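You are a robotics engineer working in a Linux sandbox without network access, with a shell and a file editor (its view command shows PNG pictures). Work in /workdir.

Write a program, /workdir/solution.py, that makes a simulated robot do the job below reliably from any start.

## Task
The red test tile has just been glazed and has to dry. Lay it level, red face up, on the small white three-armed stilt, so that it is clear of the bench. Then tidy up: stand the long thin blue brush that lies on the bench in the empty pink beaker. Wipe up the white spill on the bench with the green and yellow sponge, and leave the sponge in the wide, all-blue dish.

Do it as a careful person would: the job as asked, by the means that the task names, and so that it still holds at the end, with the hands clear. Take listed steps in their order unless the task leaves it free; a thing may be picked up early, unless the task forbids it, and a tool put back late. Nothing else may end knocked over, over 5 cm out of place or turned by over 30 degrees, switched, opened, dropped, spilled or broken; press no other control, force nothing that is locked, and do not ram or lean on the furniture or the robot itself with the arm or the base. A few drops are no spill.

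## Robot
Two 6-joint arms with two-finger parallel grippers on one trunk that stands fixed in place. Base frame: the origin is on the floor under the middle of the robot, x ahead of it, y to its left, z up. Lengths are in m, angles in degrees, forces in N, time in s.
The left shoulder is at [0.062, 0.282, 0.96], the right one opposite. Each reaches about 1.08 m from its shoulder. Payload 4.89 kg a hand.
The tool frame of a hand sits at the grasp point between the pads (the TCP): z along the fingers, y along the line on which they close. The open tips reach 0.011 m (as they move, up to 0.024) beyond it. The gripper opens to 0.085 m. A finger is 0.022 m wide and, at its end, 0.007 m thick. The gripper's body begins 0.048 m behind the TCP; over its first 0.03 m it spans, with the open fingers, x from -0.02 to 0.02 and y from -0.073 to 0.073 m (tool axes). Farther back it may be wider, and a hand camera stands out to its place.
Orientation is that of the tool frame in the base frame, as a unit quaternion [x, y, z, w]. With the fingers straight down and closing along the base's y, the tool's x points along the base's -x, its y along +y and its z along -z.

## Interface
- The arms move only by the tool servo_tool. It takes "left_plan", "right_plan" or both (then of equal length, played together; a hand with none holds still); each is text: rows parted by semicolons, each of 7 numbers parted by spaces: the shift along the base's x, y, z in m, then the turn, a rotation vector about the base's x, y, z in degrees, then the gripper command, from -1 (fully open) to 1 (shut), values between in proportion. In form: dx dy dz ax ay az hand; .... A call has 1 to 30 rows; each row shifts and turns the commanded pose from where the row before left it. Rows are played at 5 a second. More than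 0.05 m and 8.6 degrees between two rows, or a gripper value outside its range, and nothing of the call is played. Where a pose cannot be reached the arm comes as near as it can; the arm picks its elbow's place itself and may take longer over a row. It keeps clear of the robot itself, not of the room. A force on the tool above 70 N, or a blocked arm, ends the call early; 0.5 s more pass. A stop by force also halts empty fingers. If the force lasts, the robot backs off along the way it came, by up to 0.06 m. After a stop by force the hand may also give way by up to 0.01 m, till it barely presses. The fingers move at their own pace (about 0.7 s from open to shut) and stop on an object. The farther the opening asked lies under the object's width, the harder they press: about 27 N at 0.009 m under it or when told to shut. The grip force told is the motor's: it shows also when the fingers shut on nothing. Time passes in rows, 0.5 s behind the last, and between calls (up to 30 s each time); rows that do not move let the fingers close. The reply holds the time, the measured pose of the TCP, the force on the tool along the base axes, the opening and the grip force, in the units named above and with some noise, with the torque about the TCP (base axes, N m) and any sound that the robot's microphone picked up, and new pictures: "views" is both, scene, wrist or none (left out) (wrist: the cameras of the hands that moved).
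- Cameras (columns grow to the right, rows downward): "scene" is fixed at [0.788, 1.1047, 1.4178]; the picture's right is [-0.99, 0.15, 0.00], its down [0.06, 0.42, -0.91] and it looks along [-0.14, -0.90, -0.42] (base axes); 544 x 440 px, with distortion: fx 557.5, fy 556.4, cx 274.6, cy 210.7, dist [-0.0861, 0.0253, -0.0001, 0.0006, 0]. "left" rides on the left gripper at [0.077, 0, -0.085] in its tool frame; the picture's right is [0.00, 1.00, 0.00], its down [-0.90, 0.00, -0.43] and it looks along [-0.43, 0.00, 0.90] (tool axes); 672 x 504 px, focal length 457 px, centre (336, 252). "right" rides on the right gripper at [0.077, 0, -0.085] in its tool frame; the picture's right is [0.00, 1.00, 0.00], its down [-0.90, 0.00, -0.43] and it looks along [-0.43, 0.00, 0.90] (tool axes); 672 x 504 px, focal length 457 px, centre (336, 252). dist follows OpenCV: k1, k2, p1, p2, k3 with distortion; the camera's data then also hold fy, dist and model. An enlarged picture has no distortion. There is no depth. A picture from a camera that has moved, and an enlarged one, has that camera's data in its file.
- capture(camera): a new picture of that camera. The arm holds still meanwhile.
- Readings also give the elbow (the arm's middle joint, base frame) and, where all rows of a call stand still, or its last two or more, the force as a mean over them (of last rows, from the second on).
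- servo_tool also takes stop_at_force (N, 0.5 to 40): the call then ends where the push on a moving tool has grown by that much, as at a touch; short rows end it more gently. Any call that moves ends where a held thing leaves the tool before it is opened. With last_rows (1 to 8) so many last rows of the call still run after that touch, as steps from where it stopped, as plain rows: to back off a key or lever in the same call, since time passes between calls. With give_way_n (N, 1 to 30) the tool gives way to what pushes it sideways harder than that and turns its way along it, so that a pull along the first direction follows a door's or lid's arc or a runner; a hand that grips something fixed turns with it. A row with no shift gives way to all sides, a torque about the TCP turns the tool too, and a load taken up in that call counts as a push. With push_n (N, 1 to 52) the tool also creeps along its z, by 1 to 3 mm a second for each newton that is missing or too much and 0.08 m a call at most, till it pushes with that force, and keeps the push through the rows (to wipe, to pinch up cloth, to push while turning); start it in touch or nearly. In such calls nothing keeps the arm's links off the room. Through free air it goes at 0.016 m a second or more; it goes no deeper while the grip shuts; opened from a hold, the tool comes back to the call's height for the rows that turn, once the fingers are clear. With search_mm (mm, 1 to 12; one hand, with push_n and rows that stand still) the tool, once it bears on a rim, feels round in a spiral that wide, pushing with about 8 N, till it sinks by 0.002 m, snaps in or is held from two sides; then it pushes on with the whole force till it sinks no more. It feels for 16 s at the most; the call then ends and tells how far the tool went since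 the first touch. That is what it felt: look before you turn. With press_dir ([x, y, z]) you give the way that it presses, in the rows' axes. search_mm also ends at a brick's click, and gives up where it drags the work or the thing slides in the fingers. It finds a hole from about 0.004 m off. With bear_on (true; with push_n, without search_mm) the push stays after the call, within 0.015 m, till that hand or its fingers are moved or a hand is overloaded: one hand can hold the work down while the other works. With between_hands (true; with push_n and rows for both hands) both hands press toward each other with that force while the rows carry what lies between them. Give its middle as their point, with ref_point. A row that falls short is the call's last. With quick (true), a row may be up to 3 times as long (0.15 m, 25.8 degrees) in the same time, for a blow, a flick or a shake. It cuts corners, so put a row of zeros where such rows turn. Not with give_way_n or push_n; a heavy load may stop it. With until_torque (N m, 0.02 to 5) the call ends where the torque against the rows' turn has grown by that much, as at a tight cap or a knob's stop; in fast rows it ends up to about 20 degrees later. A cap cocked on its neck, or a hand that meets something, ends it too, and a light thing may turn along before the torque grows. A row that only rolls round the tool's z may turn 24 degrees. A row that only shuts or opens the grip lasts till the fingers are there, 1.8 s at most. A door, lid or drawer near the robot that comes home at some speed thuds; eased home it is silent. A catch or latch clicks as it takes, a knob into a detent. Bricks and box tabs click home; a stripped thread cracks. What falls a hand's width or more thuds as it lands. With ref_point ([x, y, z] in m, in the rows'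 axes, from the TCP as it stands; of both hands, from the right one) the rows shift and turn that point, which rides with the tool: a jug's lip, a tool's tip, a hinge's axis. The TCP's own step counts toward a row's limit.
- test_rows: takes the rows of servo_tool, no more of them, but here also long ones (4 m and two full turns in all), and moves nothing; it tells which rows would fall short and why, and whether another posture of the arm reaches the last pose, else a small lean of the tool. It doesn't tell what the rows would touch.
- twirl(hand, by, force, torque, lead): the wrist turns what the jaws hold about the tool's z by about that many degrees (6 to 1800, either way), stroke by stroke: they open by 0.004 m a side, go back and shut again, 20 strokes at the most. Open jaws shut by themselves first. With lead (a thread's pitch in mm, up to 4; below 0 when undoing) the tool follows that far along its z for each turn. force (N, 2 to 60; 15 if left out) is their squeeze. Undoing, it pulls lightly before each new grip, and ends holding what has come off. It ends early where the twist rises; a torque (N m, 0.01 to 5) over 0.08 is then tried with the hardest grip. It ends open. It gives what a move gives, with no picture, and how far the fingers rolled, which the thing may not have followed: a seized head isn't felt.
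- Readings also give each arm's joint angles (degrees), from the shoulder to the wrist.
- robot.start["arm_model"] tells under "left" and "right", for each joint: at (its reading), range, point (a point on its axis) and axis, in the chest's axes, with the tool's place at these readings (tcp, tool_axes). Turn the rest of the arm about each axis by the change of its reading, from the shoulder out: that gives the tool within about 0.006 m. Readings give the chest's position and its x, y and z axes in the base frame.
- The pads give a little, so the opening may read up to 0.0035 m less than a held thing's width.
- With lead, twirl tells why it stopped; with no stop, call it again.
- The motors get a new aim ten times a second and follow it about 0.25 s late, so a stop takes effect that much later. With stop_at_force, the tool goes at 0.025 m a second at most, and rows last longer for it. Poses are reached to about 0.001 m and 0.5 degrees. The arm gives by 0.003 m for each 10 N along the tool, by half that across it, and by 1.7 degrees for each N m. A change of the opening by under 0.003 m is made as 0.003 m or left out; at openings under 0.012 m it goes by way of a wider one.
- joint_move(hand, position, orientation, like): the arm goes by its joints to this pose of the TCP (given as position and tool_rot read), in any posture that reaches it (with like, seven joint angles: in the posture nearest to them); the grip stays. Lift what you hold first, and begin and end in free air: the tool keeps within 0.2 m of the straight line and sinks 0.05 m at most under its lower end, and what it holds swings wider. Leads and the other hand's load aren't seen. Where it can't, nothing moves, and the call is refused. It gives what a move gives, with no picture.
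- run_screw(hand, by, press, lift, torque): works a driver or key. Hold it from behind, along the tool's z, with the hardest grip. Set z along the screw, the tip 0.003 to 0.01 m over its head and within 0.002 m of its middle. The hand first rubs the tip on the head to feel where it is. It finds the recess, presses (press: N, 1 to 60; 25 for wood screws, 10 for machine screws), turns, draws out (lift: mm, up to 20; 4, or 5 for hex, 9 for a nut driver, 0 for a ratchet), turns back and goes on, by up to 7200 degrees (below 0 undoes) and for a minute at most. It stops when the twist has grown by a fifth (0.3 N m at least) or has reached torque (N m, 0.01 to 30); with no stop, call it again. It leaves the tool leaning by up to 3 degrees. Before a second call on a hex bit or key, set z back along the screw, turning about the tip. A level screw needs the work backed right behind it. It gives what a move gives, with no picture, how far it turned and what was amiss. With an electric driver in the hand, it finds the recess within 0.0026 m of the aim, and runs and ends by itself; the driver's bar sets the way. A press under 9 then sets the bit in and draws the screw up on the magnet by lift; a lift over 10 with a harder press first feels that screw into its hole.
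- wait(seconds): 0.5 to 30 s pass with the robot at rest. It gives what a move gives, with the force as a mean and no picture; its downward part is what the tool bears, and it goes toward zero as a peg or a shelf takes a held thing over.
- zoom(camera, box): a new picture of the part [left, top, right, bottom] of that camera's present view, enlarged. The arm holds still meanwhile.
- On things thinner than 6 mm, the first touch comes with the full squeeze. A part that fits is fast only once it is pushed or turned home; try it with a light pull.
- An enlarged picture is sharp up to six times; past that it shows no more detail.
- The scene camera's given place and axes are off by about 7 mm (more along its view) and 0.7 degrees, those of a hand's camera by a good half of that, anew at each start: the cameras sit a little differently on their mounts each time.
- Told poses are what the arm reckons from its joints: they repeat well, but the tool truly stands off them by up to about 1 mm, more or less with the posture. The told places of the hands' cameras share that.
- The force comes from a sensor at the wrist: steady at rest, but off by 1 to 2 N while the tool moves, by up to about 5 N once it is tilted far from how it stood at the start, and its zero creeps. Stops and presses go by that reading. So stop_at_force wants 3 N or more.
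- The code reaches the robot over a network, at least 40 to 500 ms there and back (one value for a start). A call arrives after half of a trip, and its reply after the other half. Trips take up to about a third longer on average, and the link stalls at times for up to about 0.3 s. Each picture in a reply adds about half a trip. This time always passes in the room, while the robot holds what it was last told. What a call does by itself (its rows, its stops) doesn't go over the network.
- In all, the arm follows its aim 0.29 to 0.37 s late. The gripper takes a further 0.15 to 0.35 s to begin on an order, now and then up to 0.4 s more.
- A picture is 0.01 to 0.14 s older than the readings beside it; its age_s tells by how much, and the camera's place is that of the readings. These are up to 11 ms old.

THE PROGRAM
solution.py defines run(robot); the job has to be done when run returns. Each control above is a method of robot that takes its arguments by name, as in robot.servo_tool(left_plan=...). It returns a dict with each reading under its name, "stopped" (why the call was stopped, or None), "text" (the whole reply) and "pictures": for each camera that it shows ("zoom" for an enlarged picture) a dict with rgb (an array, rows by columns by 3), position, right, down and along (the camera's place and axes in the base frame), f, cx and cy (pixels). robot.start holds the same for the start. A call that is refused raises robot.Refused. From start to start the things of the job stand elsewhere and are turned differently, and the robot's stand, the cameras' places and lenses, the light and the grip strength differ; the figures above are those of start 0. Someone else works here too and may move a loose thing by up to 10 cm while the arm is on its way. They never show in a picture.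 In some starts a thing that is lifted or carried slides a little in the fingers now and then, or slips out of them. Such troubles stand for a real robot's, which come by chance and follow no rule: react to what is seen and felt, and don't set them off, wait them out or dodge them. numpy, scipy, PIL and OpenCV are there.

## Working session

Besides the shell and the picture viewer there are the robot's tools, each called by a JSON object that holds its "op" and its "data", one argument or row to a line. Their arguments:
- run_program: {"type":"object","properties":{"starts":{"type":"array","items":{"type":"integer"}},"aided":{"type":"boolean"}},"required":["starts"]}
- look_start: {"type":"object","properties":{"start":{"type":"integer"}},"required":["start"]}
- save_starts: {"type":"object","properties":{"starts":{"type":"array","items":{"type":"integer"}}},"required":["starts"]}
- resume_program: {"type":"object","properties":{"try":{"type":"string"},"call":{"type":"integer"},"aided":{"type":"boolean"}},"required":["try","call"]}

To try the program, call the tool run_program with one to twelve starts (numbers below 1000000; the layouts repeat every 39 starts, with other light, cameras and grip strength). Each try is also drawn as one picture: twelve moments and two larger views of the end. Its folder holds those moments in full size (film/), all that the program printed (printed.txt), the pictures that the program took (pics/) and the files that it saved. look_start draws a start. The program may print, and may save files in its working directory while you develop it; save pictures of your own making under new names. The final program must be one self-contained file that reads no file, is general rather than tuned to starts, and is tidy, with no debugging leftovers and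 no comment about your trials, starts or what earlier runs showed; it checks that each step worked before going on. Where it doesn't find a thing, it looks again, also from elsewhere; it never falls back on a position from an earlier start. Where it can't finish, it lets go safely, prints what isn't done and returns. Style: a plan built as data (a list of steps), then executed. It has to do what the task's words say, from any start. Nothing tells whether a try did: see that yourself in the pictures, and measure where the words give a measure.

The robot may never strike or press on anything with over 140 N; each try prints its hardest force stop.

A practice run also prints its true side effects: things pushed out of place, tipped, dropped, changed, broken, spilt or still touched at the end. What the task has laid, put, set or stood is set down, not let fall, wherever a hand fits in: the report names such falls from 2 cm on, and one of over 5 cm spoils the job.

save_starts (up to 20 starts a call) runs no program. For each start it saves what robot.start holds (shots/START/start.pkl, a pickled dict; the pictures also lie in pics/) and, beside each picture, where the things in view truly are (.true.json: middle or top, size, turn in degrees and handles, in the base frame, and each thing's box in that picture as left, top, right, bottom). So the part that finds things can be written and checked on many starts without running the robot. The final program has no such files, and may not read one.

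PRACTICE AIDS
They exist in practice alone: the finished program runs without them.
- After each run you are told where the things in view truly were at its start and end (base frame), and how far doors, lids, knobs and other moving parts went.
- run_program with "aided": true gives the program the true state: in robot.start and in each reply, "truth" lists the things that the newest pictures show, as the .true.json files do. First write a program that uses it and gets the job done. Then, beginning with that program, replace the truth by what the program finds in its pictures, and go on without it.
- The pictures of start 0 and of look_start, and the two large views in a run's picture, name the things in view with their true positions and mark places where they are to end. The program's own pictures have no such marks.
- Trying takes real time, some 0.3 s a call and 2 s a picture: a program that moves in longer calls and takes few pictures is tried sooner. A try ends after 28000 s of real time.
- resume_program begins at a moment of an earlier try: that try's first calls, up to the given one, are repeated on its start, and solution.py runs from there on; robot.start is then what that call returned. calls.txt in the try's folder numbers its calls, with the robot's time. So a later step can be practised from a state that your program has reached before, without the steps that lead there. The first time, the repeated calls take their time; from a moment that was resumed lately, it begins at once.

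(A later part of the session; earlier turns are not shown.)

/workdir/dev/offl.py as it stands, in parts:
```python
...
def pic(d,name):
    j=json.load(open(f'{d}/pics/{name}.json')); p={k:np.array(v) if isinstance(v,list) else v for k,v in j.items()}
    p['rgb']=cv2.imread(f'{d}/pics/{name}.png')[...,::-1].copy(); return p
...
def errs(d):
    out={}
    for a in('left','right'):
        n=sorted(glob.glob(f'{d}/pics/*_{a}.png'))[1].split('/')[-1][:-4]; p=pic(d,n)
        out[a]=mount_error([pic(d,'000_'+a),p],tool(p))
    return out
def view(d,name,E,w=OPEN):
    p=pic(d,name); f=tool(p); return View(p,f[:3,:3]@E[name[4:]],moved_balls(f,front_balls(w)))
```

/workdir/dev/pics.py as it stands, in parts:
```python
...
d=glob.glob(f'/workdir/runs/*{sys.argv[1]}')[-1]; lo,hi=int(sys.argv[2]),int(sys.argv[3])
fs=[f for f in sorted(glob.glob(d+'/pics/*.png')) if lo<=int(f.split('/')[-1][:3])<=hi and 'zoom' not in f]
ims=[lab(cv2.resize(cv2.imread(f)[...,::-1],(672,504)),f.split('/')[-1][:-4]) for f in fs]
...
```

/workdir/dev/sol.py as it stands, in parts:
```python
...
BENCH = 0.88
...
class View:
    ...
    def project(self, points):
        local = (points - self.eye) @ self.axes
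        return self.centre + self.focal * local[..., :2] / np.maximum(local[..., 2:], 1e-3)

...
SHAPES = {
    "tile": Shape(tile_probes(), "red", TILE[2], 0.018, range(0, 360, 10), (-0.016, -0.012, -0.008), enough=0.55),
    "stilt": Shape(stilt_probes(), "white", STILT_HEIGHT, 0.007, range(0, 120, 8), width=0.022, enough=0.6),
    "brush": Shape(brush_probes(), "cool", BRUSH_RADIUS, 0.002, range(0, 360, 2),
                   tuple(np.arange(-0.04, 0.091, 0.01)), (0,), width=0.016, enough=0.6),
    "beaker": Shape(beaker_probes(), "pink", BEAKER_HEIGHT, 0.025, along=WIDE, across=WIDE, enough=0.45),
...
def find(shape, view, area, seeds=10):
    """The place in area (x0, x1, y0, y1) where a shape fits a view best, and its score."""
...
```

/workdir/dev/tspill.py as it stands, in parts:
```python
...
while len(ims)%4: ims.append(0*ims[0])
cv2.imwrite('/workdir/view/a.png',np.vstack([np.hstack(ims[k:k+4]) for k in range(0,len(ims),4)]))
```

{"op": "run_program", "data": {
  "starts": [1001,1004,1007,1010,1013,1016,1019,1022,1025,1028,1031,1034]
}}

```text
start 1001: the program ran to its end; ended at 336 s after 188 calls; force stops 0; side effects: none; picture: runs/046_start1001/film.png
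truly, at the start (base frame, m): glaze test tile middle [0.648, -0.055, 0.884], turned -49.0 degrees; kiln stilt middle [0.893, 0.22, 0.884], turned -67.0 degrees; underglaze brush middle [0.82, 0.009, 0.884], turned 49.0 degrees; bisque beaker middle [0.917, 0.469, 0.932], turned -165.0 degrees; sponge middle [1.0, 0.017, 0.896]; stoneware dish middle [0.854, -0.454, 0.895], turned 8.0 degrees
truly, at the end (base frame, m): glaze test tile middle [0.89, 0.226, 0.892], turned -45.0 degrees; underglaze brush middle [0.932, 0.49, 0.974], turned 46.0 degrees; bisque beaker middle [0.917, 0.469, 0.932], turned -165.0 degrees; sponge middle [0.856, -0.455, 0.907]; stoneware dish middle [0.854, -0.454, 0.895], turned 8.0 degrees
truly, parts that move: clay extruder ram slides from 0 (shut) to 75 (open) mm: -0 at the start, -0 to -0 on the way, -0 at the end; clay bench stamps drawer slides from 0 (shut) to 317 (open) mm: 0 at the start, 0 to 0 on the way, 0 at the end; clay extruder lever turns from 0 (shut) to 70 (open) degrees: -0 at the start, -0 to -0 on the way, -0 at the end; tile press lever turns from 0 (shut) to 70 (open) degrees: -0 at the start, -0 to -0 on the way, -0 at the end; tile press ram slides from 0 (shut) to 60 (open) mm: -0 at the start, -0 to -0 on the way, -0 at the end; banding wheel top turns from 0 (shut) to 360 (open) degrees: -0 at the start, -0 to -0 on the way, -0 at the end; clay bench cloths drawer slides from 0 (shut) to 317 (open) mm: 0 at the start, 0 to 0 on the way, 0 at the end; clay bench tools drawer slides from 0 (shut) to 317 (open) mm: 0 at the start, 0 to 0 on the way, 0 at the end

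start 1004: the program ran to its end; ended at 269 s after 174 calls; force stops 0; side effects: none; picture: runs/046_start1004/film.png
truly, at the start (base frame, m): glaze test tile middle [0.699, 0.149, 0.884], turned -61.0 degrees; kiln stilt middle [0.626, 0.011, 0.884], turned 131.0 degrees; underglaze brush middle [0.88, 0.203, 0.884], turned 112.0 degrees; bisque beaker middle [0.826, 0.433, 0.932], turned 136.0 degrees; sponge middle [0.924, -0.011, 0.896]; stoneware dish middle [0.87, -0.37, 0.895], turned -90.0 degrees
truly, at the end (base frame, m): glaze test tile middle [0.631, 0.005, 0.892], turned -60.0 degrees; kiln stilt middle [0.626, 0.011, 0.884], turned 131.0 degrees; underglaze brush middle [0.84, 0.455, 0.973], turned 60.0 degrees; bisque beaker middle [0.826, 0.433, 0.932], turned 136.0 degrees; sponge middle [0.87, -0.369, 0.907]; stoneware dish middle [0.87, -0.37, 0.895], turned -90.0 degrees
truly, parts that move: clay extruder ram slides from 0 (shut) to 75 (open) mm: -0 at the start, -0 to -0 on the way, -0 at the end; clay bench stamps drawer slides from 0 (shut) to 317 (open) mm: 0 at the start, 0 to 0 on the way, 0 at the end; clay extruder lever turns from 0 (shut) to 70 (open) degrees: -0 at the start, -0 to -0 on the way, -0 at the end; tile press lever turns from 0 (shut) to 70 (open) degrees: -0 at the start, -0 to -0 on the way, -0 at the end; tile press ram slides from 0 (shut) to 60 (open) mm: -0 at the start, -0 to -0 on the way, -0 at the end; banding wheel top turns from 0 (shut) to 360 (open) degrees: -0 at the start, -0 to -0 on the way, -0 at the end; clay bench tests drawer slides from 0 (shut) to 317 (open) mm: 0 at the start, 0 to 0 on the way, 0 at the end; clay bench cloths drawer slides from 0 (shut)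 to 317 (open) mm: 0 at the start, 0 to 0 on the way, 0 at the end

start 1007: the program ran to its end; ended at 342 s after 189 calls; force stops 0; side effects: none; picture: runs/046_start1007/film.png
truly, at the start (base frame, m): glaze test tile middle [0.68, -0.003, 0.884], turned 26.0 degrees; kiln stilt middle [0.717, 0.172, 0.884], turned 139.0 degrees; underglaze brush middle [0.829, 0.198, 0.884], turned -53.0 degrees; bisque beaker middle [0.657, 0.389, 0.932], turned 99.0 degrees; sponge middle [0.899, 0.01, 0.896]; stoneware dish middle [0.814, -0.48, 0.895], turned -89.0 degrees; powdered enamel plaque middle [0.63, 0.206, 0.882], turned -80.0 degrees
truly, at the end (base frame, m): glaze test tile middle [0.723, 0.166, 0.892], turned 75.0 degrees; kiln stilt middle [0.717, 0.172, 0.884], turned 139.0 degrees; underglaze brush middle [0.649, 0.365, 0.973], turned -103.0 degrees; bisque beaker middle [0.657, 0.389, 0.932], turned 99.0 degrees; sponge middle [0.814, -0.48, 0.907]; stoneware dish middle [0.814, -0.48, 0.895], turned -89.0 degrees; clay slug middle [0.63, -0.55, 0.902], turned -90.0 degrees
truly, parts that move: clay extruder ram slides from 0 (shut) to 75 (open) mm: -0 at the start, -0 to -0 on the way, -0 at the end; clay extruder lever turns from 0 (shut) to 70 (open) degrees: -0 at the start, -0 to -0 on the way, -0 at the end; clay bench stamps drawer slides from 0 (shut) to 317 (open) mm: 0 at the start, 0 to 0 on the way, 0 at the end; tile press lever turns from 0 (shut) to 70 (open) degrees: -0 at the start, -0 to -0 on the way, -0 at the end; tile press ram slides from 0 (shut) to 60 (open) mm: -0 at the start, -0 to -0 on the way, -0 at the end; clay bench cloths drawer slides from 0 (shut) to 317 (open) mm: 0 at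 the start, 0 to 0 on the way, 0 at the end; banding wheel top turns from 0 (shut) to 360 (open) degrees: -0 at the start, -0 to -0 on the way, -0 at the end; clay bench sponges drawer slides from 0 (shut) to 317 (open) mm: 0 at the start, 0 to 0 on the way, 0 at the end

start 1010: the program ran to its end; ended at 381 s after 221 calls; force stops 0; side effects: none; picture: runs/046_start1010/film.png
truly, at the start (base frame, m): glaze test tile middle [0.683, 0.038, 0.884], turned 51.0 degrees; kiln stilt middle [0.57, 0.184, 0.884], turned 91.0 degrees; underglaze brush middle [0.873, 0.029, 0.884], turned -25.0 degrees; bisque beaker middle [0.765, 0.478, 0.932], turned 25.0 degrees; sponge middle [0.901, 0.158, 0.896]; stoneware dish middle [0.787, -0.425, 0.895], turned 5.0 degrees; underglaze pan middle [0.66, -0.313, 0.89], turned -90.0 degrees; powdered enamel plaque middle [0.63, 0.247, 0.882], turned -80.0 degrees; clay slug middle [0.63, -0.5, 0.902], turned -90.0 degrees
truly, at the end (base frame, m): glaze test tile middle [0.57, 0.177, 0.892], turned 46.0 degrees; underglaze brush middle [0.79, 0.47, 0.972], turned -16.0 degrees; bisque beaker middle [0.765, 0.478, 0.932], turned 25.0 degrees; sponge middle [0.787, -0.423, 0.907]; stoneware dish middle [0.787, -0.425, 0.895], turned 5.0 degrees; clay slug middle [0.63, -0.5, 0.902], turned -90.0 degrees
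truly, parts that move: clay extruder ram slides from 0 (shut) to 75 (open) mm: -0 at the start, -0 to -0 on the way, -0 at the end; clay extruder lever turns from 0 (shut) to 70 (open) degrees: -0 at the start, -0 to -0 on the way, -0 at the end; clay bench stamps drawer slides from 0 (shut) to 317 (open) mm: 0 at the start, 0 to 0 on the way, 0 at the end; tile press lever turns from 0 (shut) to 70 (open) degrees: -0 at the start, -0 to -0 on the way, -0 at the end; tile press ram slides from 0 (shut) to 60 (open) mm: -0 at the start, -0 to -0 on the way, -0 at the end; pug mill lid turns from 0 (shut) to 100 (open) degrees: -0 at the start, -0 to -0 on the way, -0 at the end; banding wheel top turns from 0 (shut) to 360 (open) degrees: -0 at the start, -0 to -0 on the way, -0 at the end

start 1013: the program ran to its end; ended at 382 s after 251 calls; force stops 0; side effects: none; picture: runs/046_start1013/film.png
truly, at the start (base frame, m): glaze test tile middle [0.588, 0.078, 0.884], turned 142.0 degrees; kiln stilt middle [0.749, 0.192, 0.884], turned -125.0 degrees; underglaze brush middle [0.867, 0.34, 0.884], turned -124.0 degrees; bisque beaker middle [0.736, 0.325, 0.932], turned -24.0 degrees; sponge middle [0.973, 0.008, 0.896]; stoneware dish middle [0.85, -0.455, 0.895], turned 180.0 degrees; powdered enamel plaque middle [0.675, 0.23, 0.882], turned -80.0 degrees
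truly, at the end (base frame, m): glaze test tile middle [0.755, 0.197, 0.892], turned -45.0 degrees; kiln stilt middle [0.749, 0.192, 0.884], turned -125.0 degrees; underglaze brush middle [0.744, 0.3, 0.972], turned -72.0 degrees; bisque beaker middle [0.736, 0.325, 0.932], turned -24.0 degrees; sponge middle [0.849, -0.456, 0.907]; stoneware dish middle [0.85, -0.455, 0.895], turned 180.0 degrees; clay slug middle [0.63, -0.5, 0.902], turned -90.0 degrees
truly, parts that move: clay extruder ram slides from 0 (shut) to 75 (open) mm: -0 at the start, -0 to -0 on the way, -0 at the end; clay extruder lever turns from 0 (shut) to 70 (open) degrees: -0 at the start, -0 to -0 on the way, -0 at the end; clay bench stamps drawer slides from 0 (shut) to 317 (open) mm: 0 at the start, 0 to 0 on the way, 0 at the end; tile press lever turns from 0 (shut) to 70 (open) degrees: -0 at the start, -0 to -0 on the way, -0 at the end; tile press ram slides from 0 (shut) to 60 (open) mm: -0 at the start, -0 to -0 on the way, -0 at the end; pug mill lid turns from 0 (shut) to 100 (open) degrees: -0 at the start, -0 to -0 on the way, -0 at the end; banding wheel top turns from 0 (shut) to 360 (open) degrees: -0 at the start, -0 to -0 on the way, -0 at the end; clay bench cloths drawer slides from 0 (shut) to 317 (open) mm: 0 at the start, 0 to 0 on the way, 0 at the end

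start 1016: the program ran to its end; ended at 343 s after 177 calls; force stops 0; side effects: none; picture: runs/046_start1016/film.png
truly, at the start (base frame, m): glaze test tile middle [0.887, 0.057, 0.884], turned -149.0 degrees; kiln stilt middle [0.897, -0.064, 0.884], turned 64.0 degrees; underglaze brush middle [0.865, 0.2, 0.884], turned -141.0 degrees; bisque beaker middle [0.683, 0.444, 0.932], turned 134.0 degrees; sponge middle [0.717, -0.026, 0.896]; stoneware dish middle [0.863, -0.42, 0.896], turned -90.0 degrees; powdered enamel plaque middle [0.704, 0.18, 0.882], turned -80.0 degrees
truly, at the end (base frame, m): glaze test tile middle [0.894, -0.07, 0.892], turned 166.0 degrees; underglaze brush middle [0.683, 0.417, 0.973], turned -79.0 degrees; bisque beaker middle [0.683, 0.444, 0.932], turned 134.0 degrees; sponge middle [0.86, -0.419, 0.908]; stoneware dish middle [0.863, -0.42, 0.896], turned -90.0 degrees; clay slug middle [0.63, -0.55, 0.902], turned -90.0 degrees
truly, parts that move: clay extruder ram slides from 0 (shut) to 75 (open) mm: -0 at the start, -0 to -0 on the way, -0 at the end; clay extruder lever turns from 0 (shut) to 70 (open) degrees: -0 at the start, -0 to -0 on the way, -0 at the end; clay bench stamps drawer slides from 0 (shut) to 317 (open) mm: 0 at the start, 0 to 0 on the way, 0 at the end; tile press lever turns from 0 (shut) to 70 (open) degrees: -0 at the start, -0 to -0 on the way, -0 at the end; tile press ram slides from 0 (shut) to 60 (open) mm: -0 at the start, -0 to -0 on the way, -0 at the end; clay bench cloths drawer slides from 0 (shut) to 317 (open) mm: 0 at the start, 0 to 0 on the way, 0 at the end; banding wheel top turns from 0 (shut) to 360 (open) degrees: -0 at the start, -0 to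 -0 on the way, -0 at the end; clay bench sponges drawer slides from 0 (shut) to 317 (open) mm: 0 at the start, 0 to 0 on the way, 0 at the end

start 1019: the program ran to its end; ended at 333 s after 176 calls; force stops 0; side effects: none; picture: runs/046_start1019/film.png
truly, at the start (base frame, m): glaze test tile middle [0.68, 0.113, 0.884], turned -11.0 degrees; kiln stilt middle [0.59, -0.017, 0.884], turned 48.0 degrees; underglaze brush middle [0.791, 0.334, 0.884], turned -14.0 degrees; bisque beaker middle [0.654, 0.443, 0.932], turned 113.0 degrees; sponge middle [0.806, 0.184, 0.896]; stoneware dish middle [0.86, -0.264, 0.895], turned -90.0 degrees
truly, at the end (base frame, m): glaze test tile middle [0.585, -0.025, 0.892], turned -30.0 degrees; kiln stilt middle [0.59, -0.017, 0.884], turned 48.0 degrees; underglaze brush middle [0.664, 0.419, 0.972], turned -68.0 degrees; bisque beaker middle [0.654, 0.443, 0.932], turned 113.0 degrees; sponge middle [0.861, -0.263, 0.907]; stoneware dish middle [0.86, -0.264, 0.895], turned -90.0 degrees; clay slug middle [0.63, -0.5, 0.902], turned -90.0 degrees
truly, parts that move: clay extruder ram slides from 0 (shut) to 75 (open) mm: -0 at the start, -0 to -0 on the way, -0 at the end; clay extruder lever turns from 0 (shut) to 70 (open) degrees: -0 at the start, -0 to -0 on the way, -0 at the end; clay bench stamps drawer slides from 0 (shut) to 317 (open) mm: 0 at the start, 0 to 0 on the way, 0 at the end; tile press lever turns from 0 (shut) to 70 (open) degrees: -0 at the start, -0 to -0 on the way, -0 at the end; tile press ram slides from 0 (shut) to 60 (open) mm: -0 at the start, -0 to -0 on the way, -0 at the end; pug mill lid turns from 0 (shut) to 100 (open) degrees: -0 at the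 start, -0 to -0 on the way, -0 at the end; banding wheel top turns from 0 (shut) to 360 (open) degrees: -0 at the start, -0 to -0 on the way, -0 at the end; clay bench sponges drawer slides from 0 (shut) to 317 (open) mm: 0 at the start, 0 to 0 on the way, 0 at the end

start 1022: the program ran to its end; ended at 336 s after 181 calls; force stops 0; side effects: none; picture: runs/046_start1022/film.png
truly, at the start (base frame, m): glaze test tile middle [0.602, 0.046, 0.884], turned 5.0 degrees; kiln stilt middle [0.834, 0.123, 0.884], turned 55.0 degrees; underglaze brush middle [0.802, 0.258, 0.884], turned -54.0 degrees; bisque beaker middle [0.721, 0.419, 0.932], turned -137.0 degrees; sponge middle [0.833, 0.001, 0.896]; stoneware dish middle [0.802, -0.442, 0.895], turned -160.0 degrees; powdered enamel plaque middle [0.623, 0.23, 0.882], turned -80.0 degrees; underglaze pan middle [0.653, -0.33, 0.89], turned -90.0 degrees
truly, at the end (base frame, m): glaze test tile middle [0.83, 0.119, 0.892], turned 90.0 degrees; kiln stilt middle [0.834, 0.123, 0.884], turned 55.0 degrees; underglaze brush middle [0.721, 0.393, 0.973], turned -87.0 degrees; bisque beaker middle [0.721, 0.419, 0.932], turned -137.0 degrees; sponge middle [0.8, -0.443, 0.907]; stoneware dish middle [0.802, -0.442, 0.895], turned -160.0 degrees; clay slug middle [0.58, -0.5, 0.902], turned -90.0 degrees
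truly, parts that move: clay extruder ram slides from 0 (shut) to 75 (open) mm: -0 at the start, -0 to -0 on the way, -0 at the end; clay extruder lever turns from 0 (shut) to 70 (open) degrees: -0 at the start, -0 to -0 on the way, -0 at the end; tile press lever turns from 0 (shut) to 70 (open) degrees: -0 at the start, -0 to -0 on the way, -0 at the end; clay bench stamps drawer slides from 0 (shut) to 317 (open) mm: 0 at the start, 0 to 0 on the way, 0 at the end; tile press ram slides from 0 (shut) to 60 (open) mm: -0 at the start, -0 to -0 on the way, -0 at the end; pug mill lid turns from 0 (shut) to 100 (open) degrees: -0 at the start, -0 to -0 on the way, -0 at the end; banding wheel top turns from 0 (shut) to 360 (open) degrees: -0 at the start, -0 to -0 on the way, -0 at the end; clay bench cloths drawer slides from 0 (shut) to 317 (open) mm: 0 at the start, 0 to 0 on the way, 0 at the end

start 1025: the program ran to its end; ended at 309 s after 172 calls; force stops 0; side effects: none; picture: runs/046_start1025/film.png
truly, at the start (base frame, m): glaze test tile middle [0.749, 0.097, 0.884], turned -97.0 degrees; kiln stilt middle [0.918, 0.08, 0.884], turned -80.0 degrees; underglaze brush middle [0.832, 0.192, 0.884], turned 94.0 degrees; bisque beaker middle [0.672, 0.514, 0.932], turned -60.0 degrees; sponge middle [0.728, -0.014, 0.896]; stoneware dish middle [0.994, -0.282, 0.895], turned 166.0 degrees
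truly, at the end (base frame, m): glaze test tile middle [0.92, 0.088, 0.892], turned -30.0 degrees; underglaze brush middle [0.695, 0.527, 0.972], turned 29.0 degrees; bisque beaker middle [0.672, 0.514, 0.932], turned -60.0 degrees; sponge middle [0.995, -0.281, 0.907]; stoneware dish middle [0.994, -0.282, 0.895], turned 166.0 degrees
truly, parts that move: clay extruder ram slides from 0 (shut) to 75 (open) mm: -0 at the start, -0 to -0 on the way, -0 at the end; clay bench stamps drawer slides from 0 (shut) to 317 (open) mm: 0 at the start, 0 to 0 on the way, 0 at the end; clay extruder lever turns from 0 (shut) to 70 (open) degrees: -0 at the start, -0 to -0 on the way, -0 at the end; tile press lever turns from 0 (shut) to 70 (open) degrees: -0 at the start, -0 to -0 on the way, -0 at the end; tile press ram slides from 0 (shut) to 60 (open) mm: -0 at the start, -0 to -0 on the way, -0 at the end; banding wheel top turns from 0 (shut) to 360 (open) degrees: -0 at the start, -0 to -0 on the way, -0 at the end; clay bench tests drawer slides from 0 (shut) to 317 (open) mm: 0 at the start, 0 to 0 on the way, 0 at the end

start 1028: the program ran to its end; ended at 351 s after 219 calls; force stops 0; side effects: none; picture: runs/046_start1028/film.png
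truly, at the start (base frame, m): glaze test tile middle [0.593, 0.235, 0.884], turned 90.0 degrees; kiln stilt middle [0.658, -0.002, 0.884], turned 103.0 degrees; underglaze brush middle [0.78, 0.221, 0.884], turned -57.0 degrees; bisque beaker middle [0.733, 0.478, 0.932], turned -26.0 degrees; sponge middle [0.982, 0.056, 0.896]; stoneware dish middle [0.984, -0.232, 0.895], turned -11.0 degrees; powdered enamel plaque middle [0.665, 0.28, 0.882], turned -80.0 degrees
truly, at the end (base frame, m): glaze test tile middle [0.659, -0.009, 0.892], turned 105.0 degrees; kiln stilt middle [0.658, -0.002, 0.884], turned 103.0 degrees; underglaze brush middle [0.737, 0.453, 0.974], turned -90.0 degrees; bisque beaker middle [0.733, 0.478, 0.932], turned -26.0 degrees; sponge middle [0.984, -0.229, 0.907]; stoneware dish middle [0.984, -0.232, 0.895], turned -11.0 degrees; clay slug middle [0.63, -0.45, 0.902], turned -90.0 degrees
truly, parts that move: clay extruder ram slides from 0 (shut) to 75 (open) mm: -0 at the start, -0 to -0 on the way, -0 at the end; clay extruder lever turns from 0 (shut) to 70 (open) degrees: -0 at the start, -0 to -0 on the way, -0 at the end; clay bench stamps drawer slides from 0 (shut) to 317 (open) mm: 0 at the start, 0 to 0 on the way, 0 at the end; tile press lever turns from 0 (shut) to 70 (open) degrees: -0 at the start, -0 to -0 on the way, -0 at the end; tile press ram slides from 0 (shut) to 60 (open) mm: -0 at the start, -0 to -0 on the way, -0 at the end; clay bench cloths drawer slides from 0 (shut) to 317 (open) mm: 0 at the start, 0 to 0 on the way, 0 at the end; banding wheel top turns from 0 (shut) to 360 (open) degrees: -0 at the start, -0 to -0 on the way, -0 at the end; clay bench sponges drawer slides from 0 (shut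) to 317 (open) mm: 0 at the start, 0 to 0 on the way, 0 at the end

start 1031: the program ran to its end; ended at 306 s after 179 calls; force stops 0; side effects: none; picture: runs/046_start1031/film.png
truly, at the start (base frame, m): glaze test tile middle [0.756, -0.033, 0.884], turned 159.0 degrees; kiln stilt middle [0.597, -0.003, 0.884], turned 136.0 degrees; underglaze brush middle [0.834, 0.17, 0.884], turned -99.0 degrees; bisque beaker middle [0.625, 0.427, 0.932], turned 159.0 degrees; sponge middle [0.68, 0.12, 0.896]; stoneware dish middle [0.811, -0.462, 0.895], turned -88.0 degrees; underglaze pan middle [0.677, -0.33, 0.89], turned -90.0 degrees; clay slug middle [0.58, -0.5, 0.902], turned -90.0 degrees; clay extruder lever middle [0.951, -0.172, 1.328], turned to -0.0 degrees (shut 0.0, open 70.0)
truly, at the end (base frame, m): glaze test tile middle [0.6, -0.009, 0.892], turned 165.0 degrees; underglaze brush middle [0.623, 0.452, 0.973], turned 93.0 degrees; bisque beaker middle [0.625, 0.427, 0.932], turned 159.0 degrees; sponge middle [0.811, -0.461, 0.908]; stoneware dish middle [0.811, -0.462, 0.895], turned -88.0 degrees; clay slug middle [0.58, -0.5, 0.902], turned -90.0 degrees
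truly, parts that move: clay extruder lever turns from 0 (shut) to 70 (open) degrees: -0 at the start, -0 to -0 on the way, -0 at the end; clay extruder ram slides from 0 (shut) to 75 (open) mm: -0 at the start, -0 to -0 on the way, -0 at the end; tile press lever turns from 0 (shut) to 70 (open) degrees: -0 at the start, -0 to -0 on the way, -0 at the end; clay bench stamps drawer slides from 0 (shut) to 317 (open) mm: 0 at the start, 0 to 0 on the way, 0 at the end; tile press ram slides from 0 (shut) to 60 (open) mm: -0 at the start, -0 to -0 on the way, -0 at the end; pug mill lid turns from 0 (shut) to 100 (open) degrees: -0 at the start, -0 to -0 on the way, -0 at the end; banding wheel top turns from 0 (shut) to 360 (open) degrees: -0 at the start, -0 to -0 on the way, -0 at the end; pug mill power switch turns from 0 (shut) to 50 (open) degrees: -0 at the start, -0 to -0 on the way, -0 at the end

start 1034: the program ran to its end; ended at 307 s after 191 calls; force stops 0; side effects: none; picture: runs/046_start1034/film.png
truly, at the start (base frame, m): glaze test tile middle [0.682, 0.029, 0.884], turned 10.0 degrees; kiln stilt middle [0.633, 0.295, 0.884], turned 10.0 degrees; underglaze brush middle [0.796, 0.144, 0.884], turned -3.0 degrees; bisque beaker middle [0.735, 0.417, 0.932], turned -167.0 degrees; sponge middle [0.882, 0.03, 0.896]; stoneware dish middle [0.835, -0.308, 0.895], turned -2.0 degrees; powdered enamel plaque middle [0.68, 0.23, 0.882], turned -80.0 degrees
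truly, at the end (base frame, m): glaze test tile middle [0.624, 0.293, 0.892], turned -75.0 degrees; kiln stilt middle [0.634, 0.295, 0.884], turned 10.0 degrees; underglaze brush middle [0.758, 0.404, 0.972], turned -27.0 degrees; bisque beaker middle [0.735, 0.417, 0.932], turned -167.0 degrees; sponge middle [0.834, -0.308, 0.907]; stoneware dish middle [0.835, -0.308, 0.895], turned -2.0 degrees; clay slug middle [0.63, -0.5, 0.902], turned -90.0 degrees
truly, parts that move: clay extruder ram slides from 0 (shut) to 75 (open) mm: -0 at the start, -0 to -0 on the way, -0 at the end; clay extruder lever turns from 0 (shut) to 70 (open) degrees: -0 at the start, -0 to -0 on the way, -0 at the end; clay bench stamps drawer slides from 0 (shut) to 317 (open) mm: 0 at the start, 0 to 0 on the way, 0 at the end; tile press lever turns from 0 (shut) to 70 (open) degrees: -0 at the start, -0 to -0 on the way, -0 at the end; tile press ram slides from 0 (shut) to 60 (open) mm: -0 at the start, -0 to -0 on the way, -0 at the end; banding wheel top turns from 0 (shut) to 360 (open) degrees: -0 at the start, -0 to -0 on the way, -0 at the end; clay bench cloths drawer slides from 0 (shut) to 317 (open) mm: 0 at the start, 0 to 0 on the way, 0 at the end; clay bench tools drawer slides from 0 (shut) to 317 (open) mm: 0 at the start, 0 to 0 on the way, 0 at the end
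```

```bash
cd /workdir; for d in runs/046_start*/; do echo "== $d: $(cat $d/printed.txt | cut -c1-220)"; done; ls runs/046_start1013 runs/046_start1013/film; ls runs/046_start1013/pics | tail -14; cat dev/offl.py | head -40
```

```text
== runs/046_start1001/: 
== runs/046_start1004/: 
== runs/046_start1007/: 
== runs/046_start1010/: 
== runs/046_start1013/: 
== runs/046_start1016/: 
== runs/046_start1019/: 
== runs/046_start1022/: 
== runs/046_start1025/: 
== runs/046_start1028/: 
== runs/046_start1031/: 
== runs/046_start1034/: 
runs/046_start1013:
calls.txt
film
film.png
pics
printed.txt
solution.py

runs/046_start1013/film:
00_0s.png
01_25s.png
02_43s.png
03_72s.png
04_94s.png
05_111s.png
06_142s.png
07_167s.png
08_211s.png
09_264s.png
10_313s.png
11_382s.png
238_right.json
238_right.png
243_right.json
243_right.png
267_right.json
267_right.png
271_right.json
271_right.png
274_right.json
274_right.png
285_right.json
285_right.png
289_right.json
289_right.png
from sol import *
import glob,json
def pic(d,name):
    j=json.load(open(f'{d}/pics/{name}.json')); p={k:np.array(v) if isinstance(v,list) else v for k,v in j.items()}
    p['rgb']=cv2.imread(f'{d}/pics/{name}.png')[...,::-1].copy(); return p
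def tool(p):
    A=np.column_stack([p[k] for k in('right','down','along')])@CAMERA_AXES.T
    A=Rotation.from_matrix(A).as_matrix(); return frame(A,p['position']-A@CAMERA_AT)
def errs(d):
    out={}
    for a in('left','right'):
        n=sorted(glob.glob(f'{d}/pics/*_{a}.png'))[1].split('/')[-1][:-4]; p=pic(d,n)
        out[a]=mount_error([pic(d,'000_'+a),p],tool(p))
    return out
def view(d,name,E,w=OPEN):
    p=pic(d,name); f=tool(p); return View(p,f[:3,:3]@E[name[4:]],moved_balls(f,front_balls(w)))
```

View /workdir/runs/046_start1013/film.png

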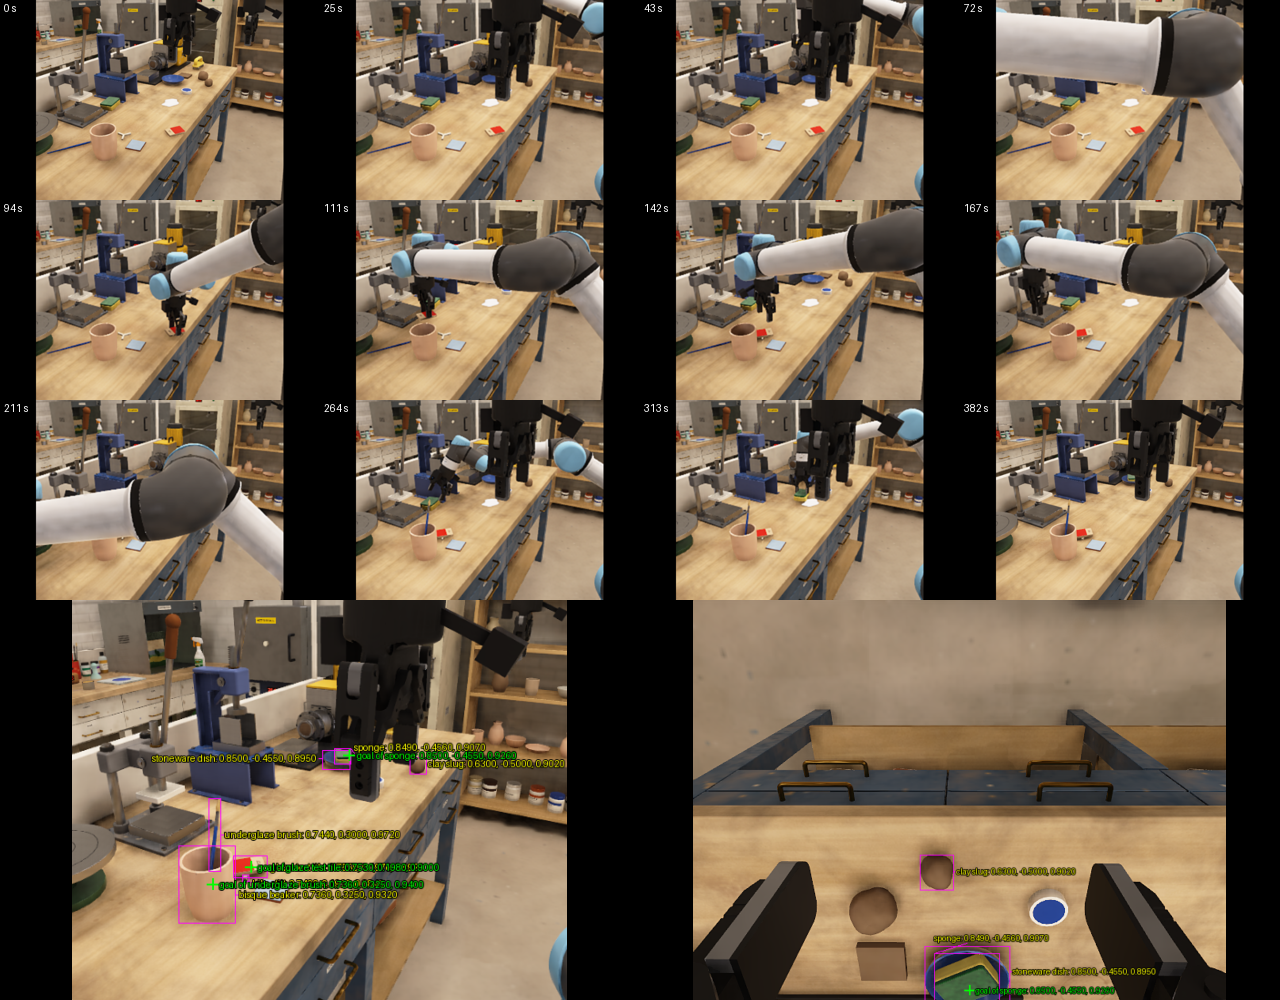

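```bash
cd /workdir/dev; cat > tspill2.py <<'E'
from offl import *
import sys,os
ims=[]
for d in sorted(glob.glob(f'/workdir/runs/{sys.argv[1]}_start*')):
    E=errs(d)
    names=[os.path.basename(p)[:-4] for p in sorted(glob.glob(d+'/pics/*.png')) if p.endswith(('left.png','right.png'))]
    best=(None,0,None)
    for n in names[4:16]:
        v=view(d,n,E); pl,s=find(SHAPES['spill'],v,(0.3,1.1,-0.5,0.3),seeds=3)
        if s>best[1]: best=(pl,s,n)
    c=best[0]
    x,y=np.meshgrid(np.linspace(-.09,.09,100),np.linspace(-.09,.09,100)); P=np.dstack([c[0]+y,c[1]+x,0*x+BENCH])
    def top(n):
        v=view(d,n,E); px=v.project(P).astype(np.float32)
        inside=((px>0)&(px<(672,504))).all(-1).mean()
        return cv2.remap(pic(d,n)['rgb'],px,None,1),inside
    after=[t for t,i in map(top,names[-6:]) if i>0.5][-5:]
    after+=[np.zeros((100,100,3),np.uint8)]*(5-len(after))
    im=np.ascontiguousarray(np.hstack([top(best[2])[0]]+after)[...,::-1]); cv2.putText(im,d.split('start')[-1],(3,14),0,.5,(255,0,255),2); ims.append(im)
while len(ims)%2: ims.append(0*ims[0])
cv2.imwrite('/workdir/view/a.png',np.vstack([np.hstack(ims[k:k+2]) for k in range(0,len(ims),2)]))
E
python tspill2.py 046
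```

```text
(no output)
```

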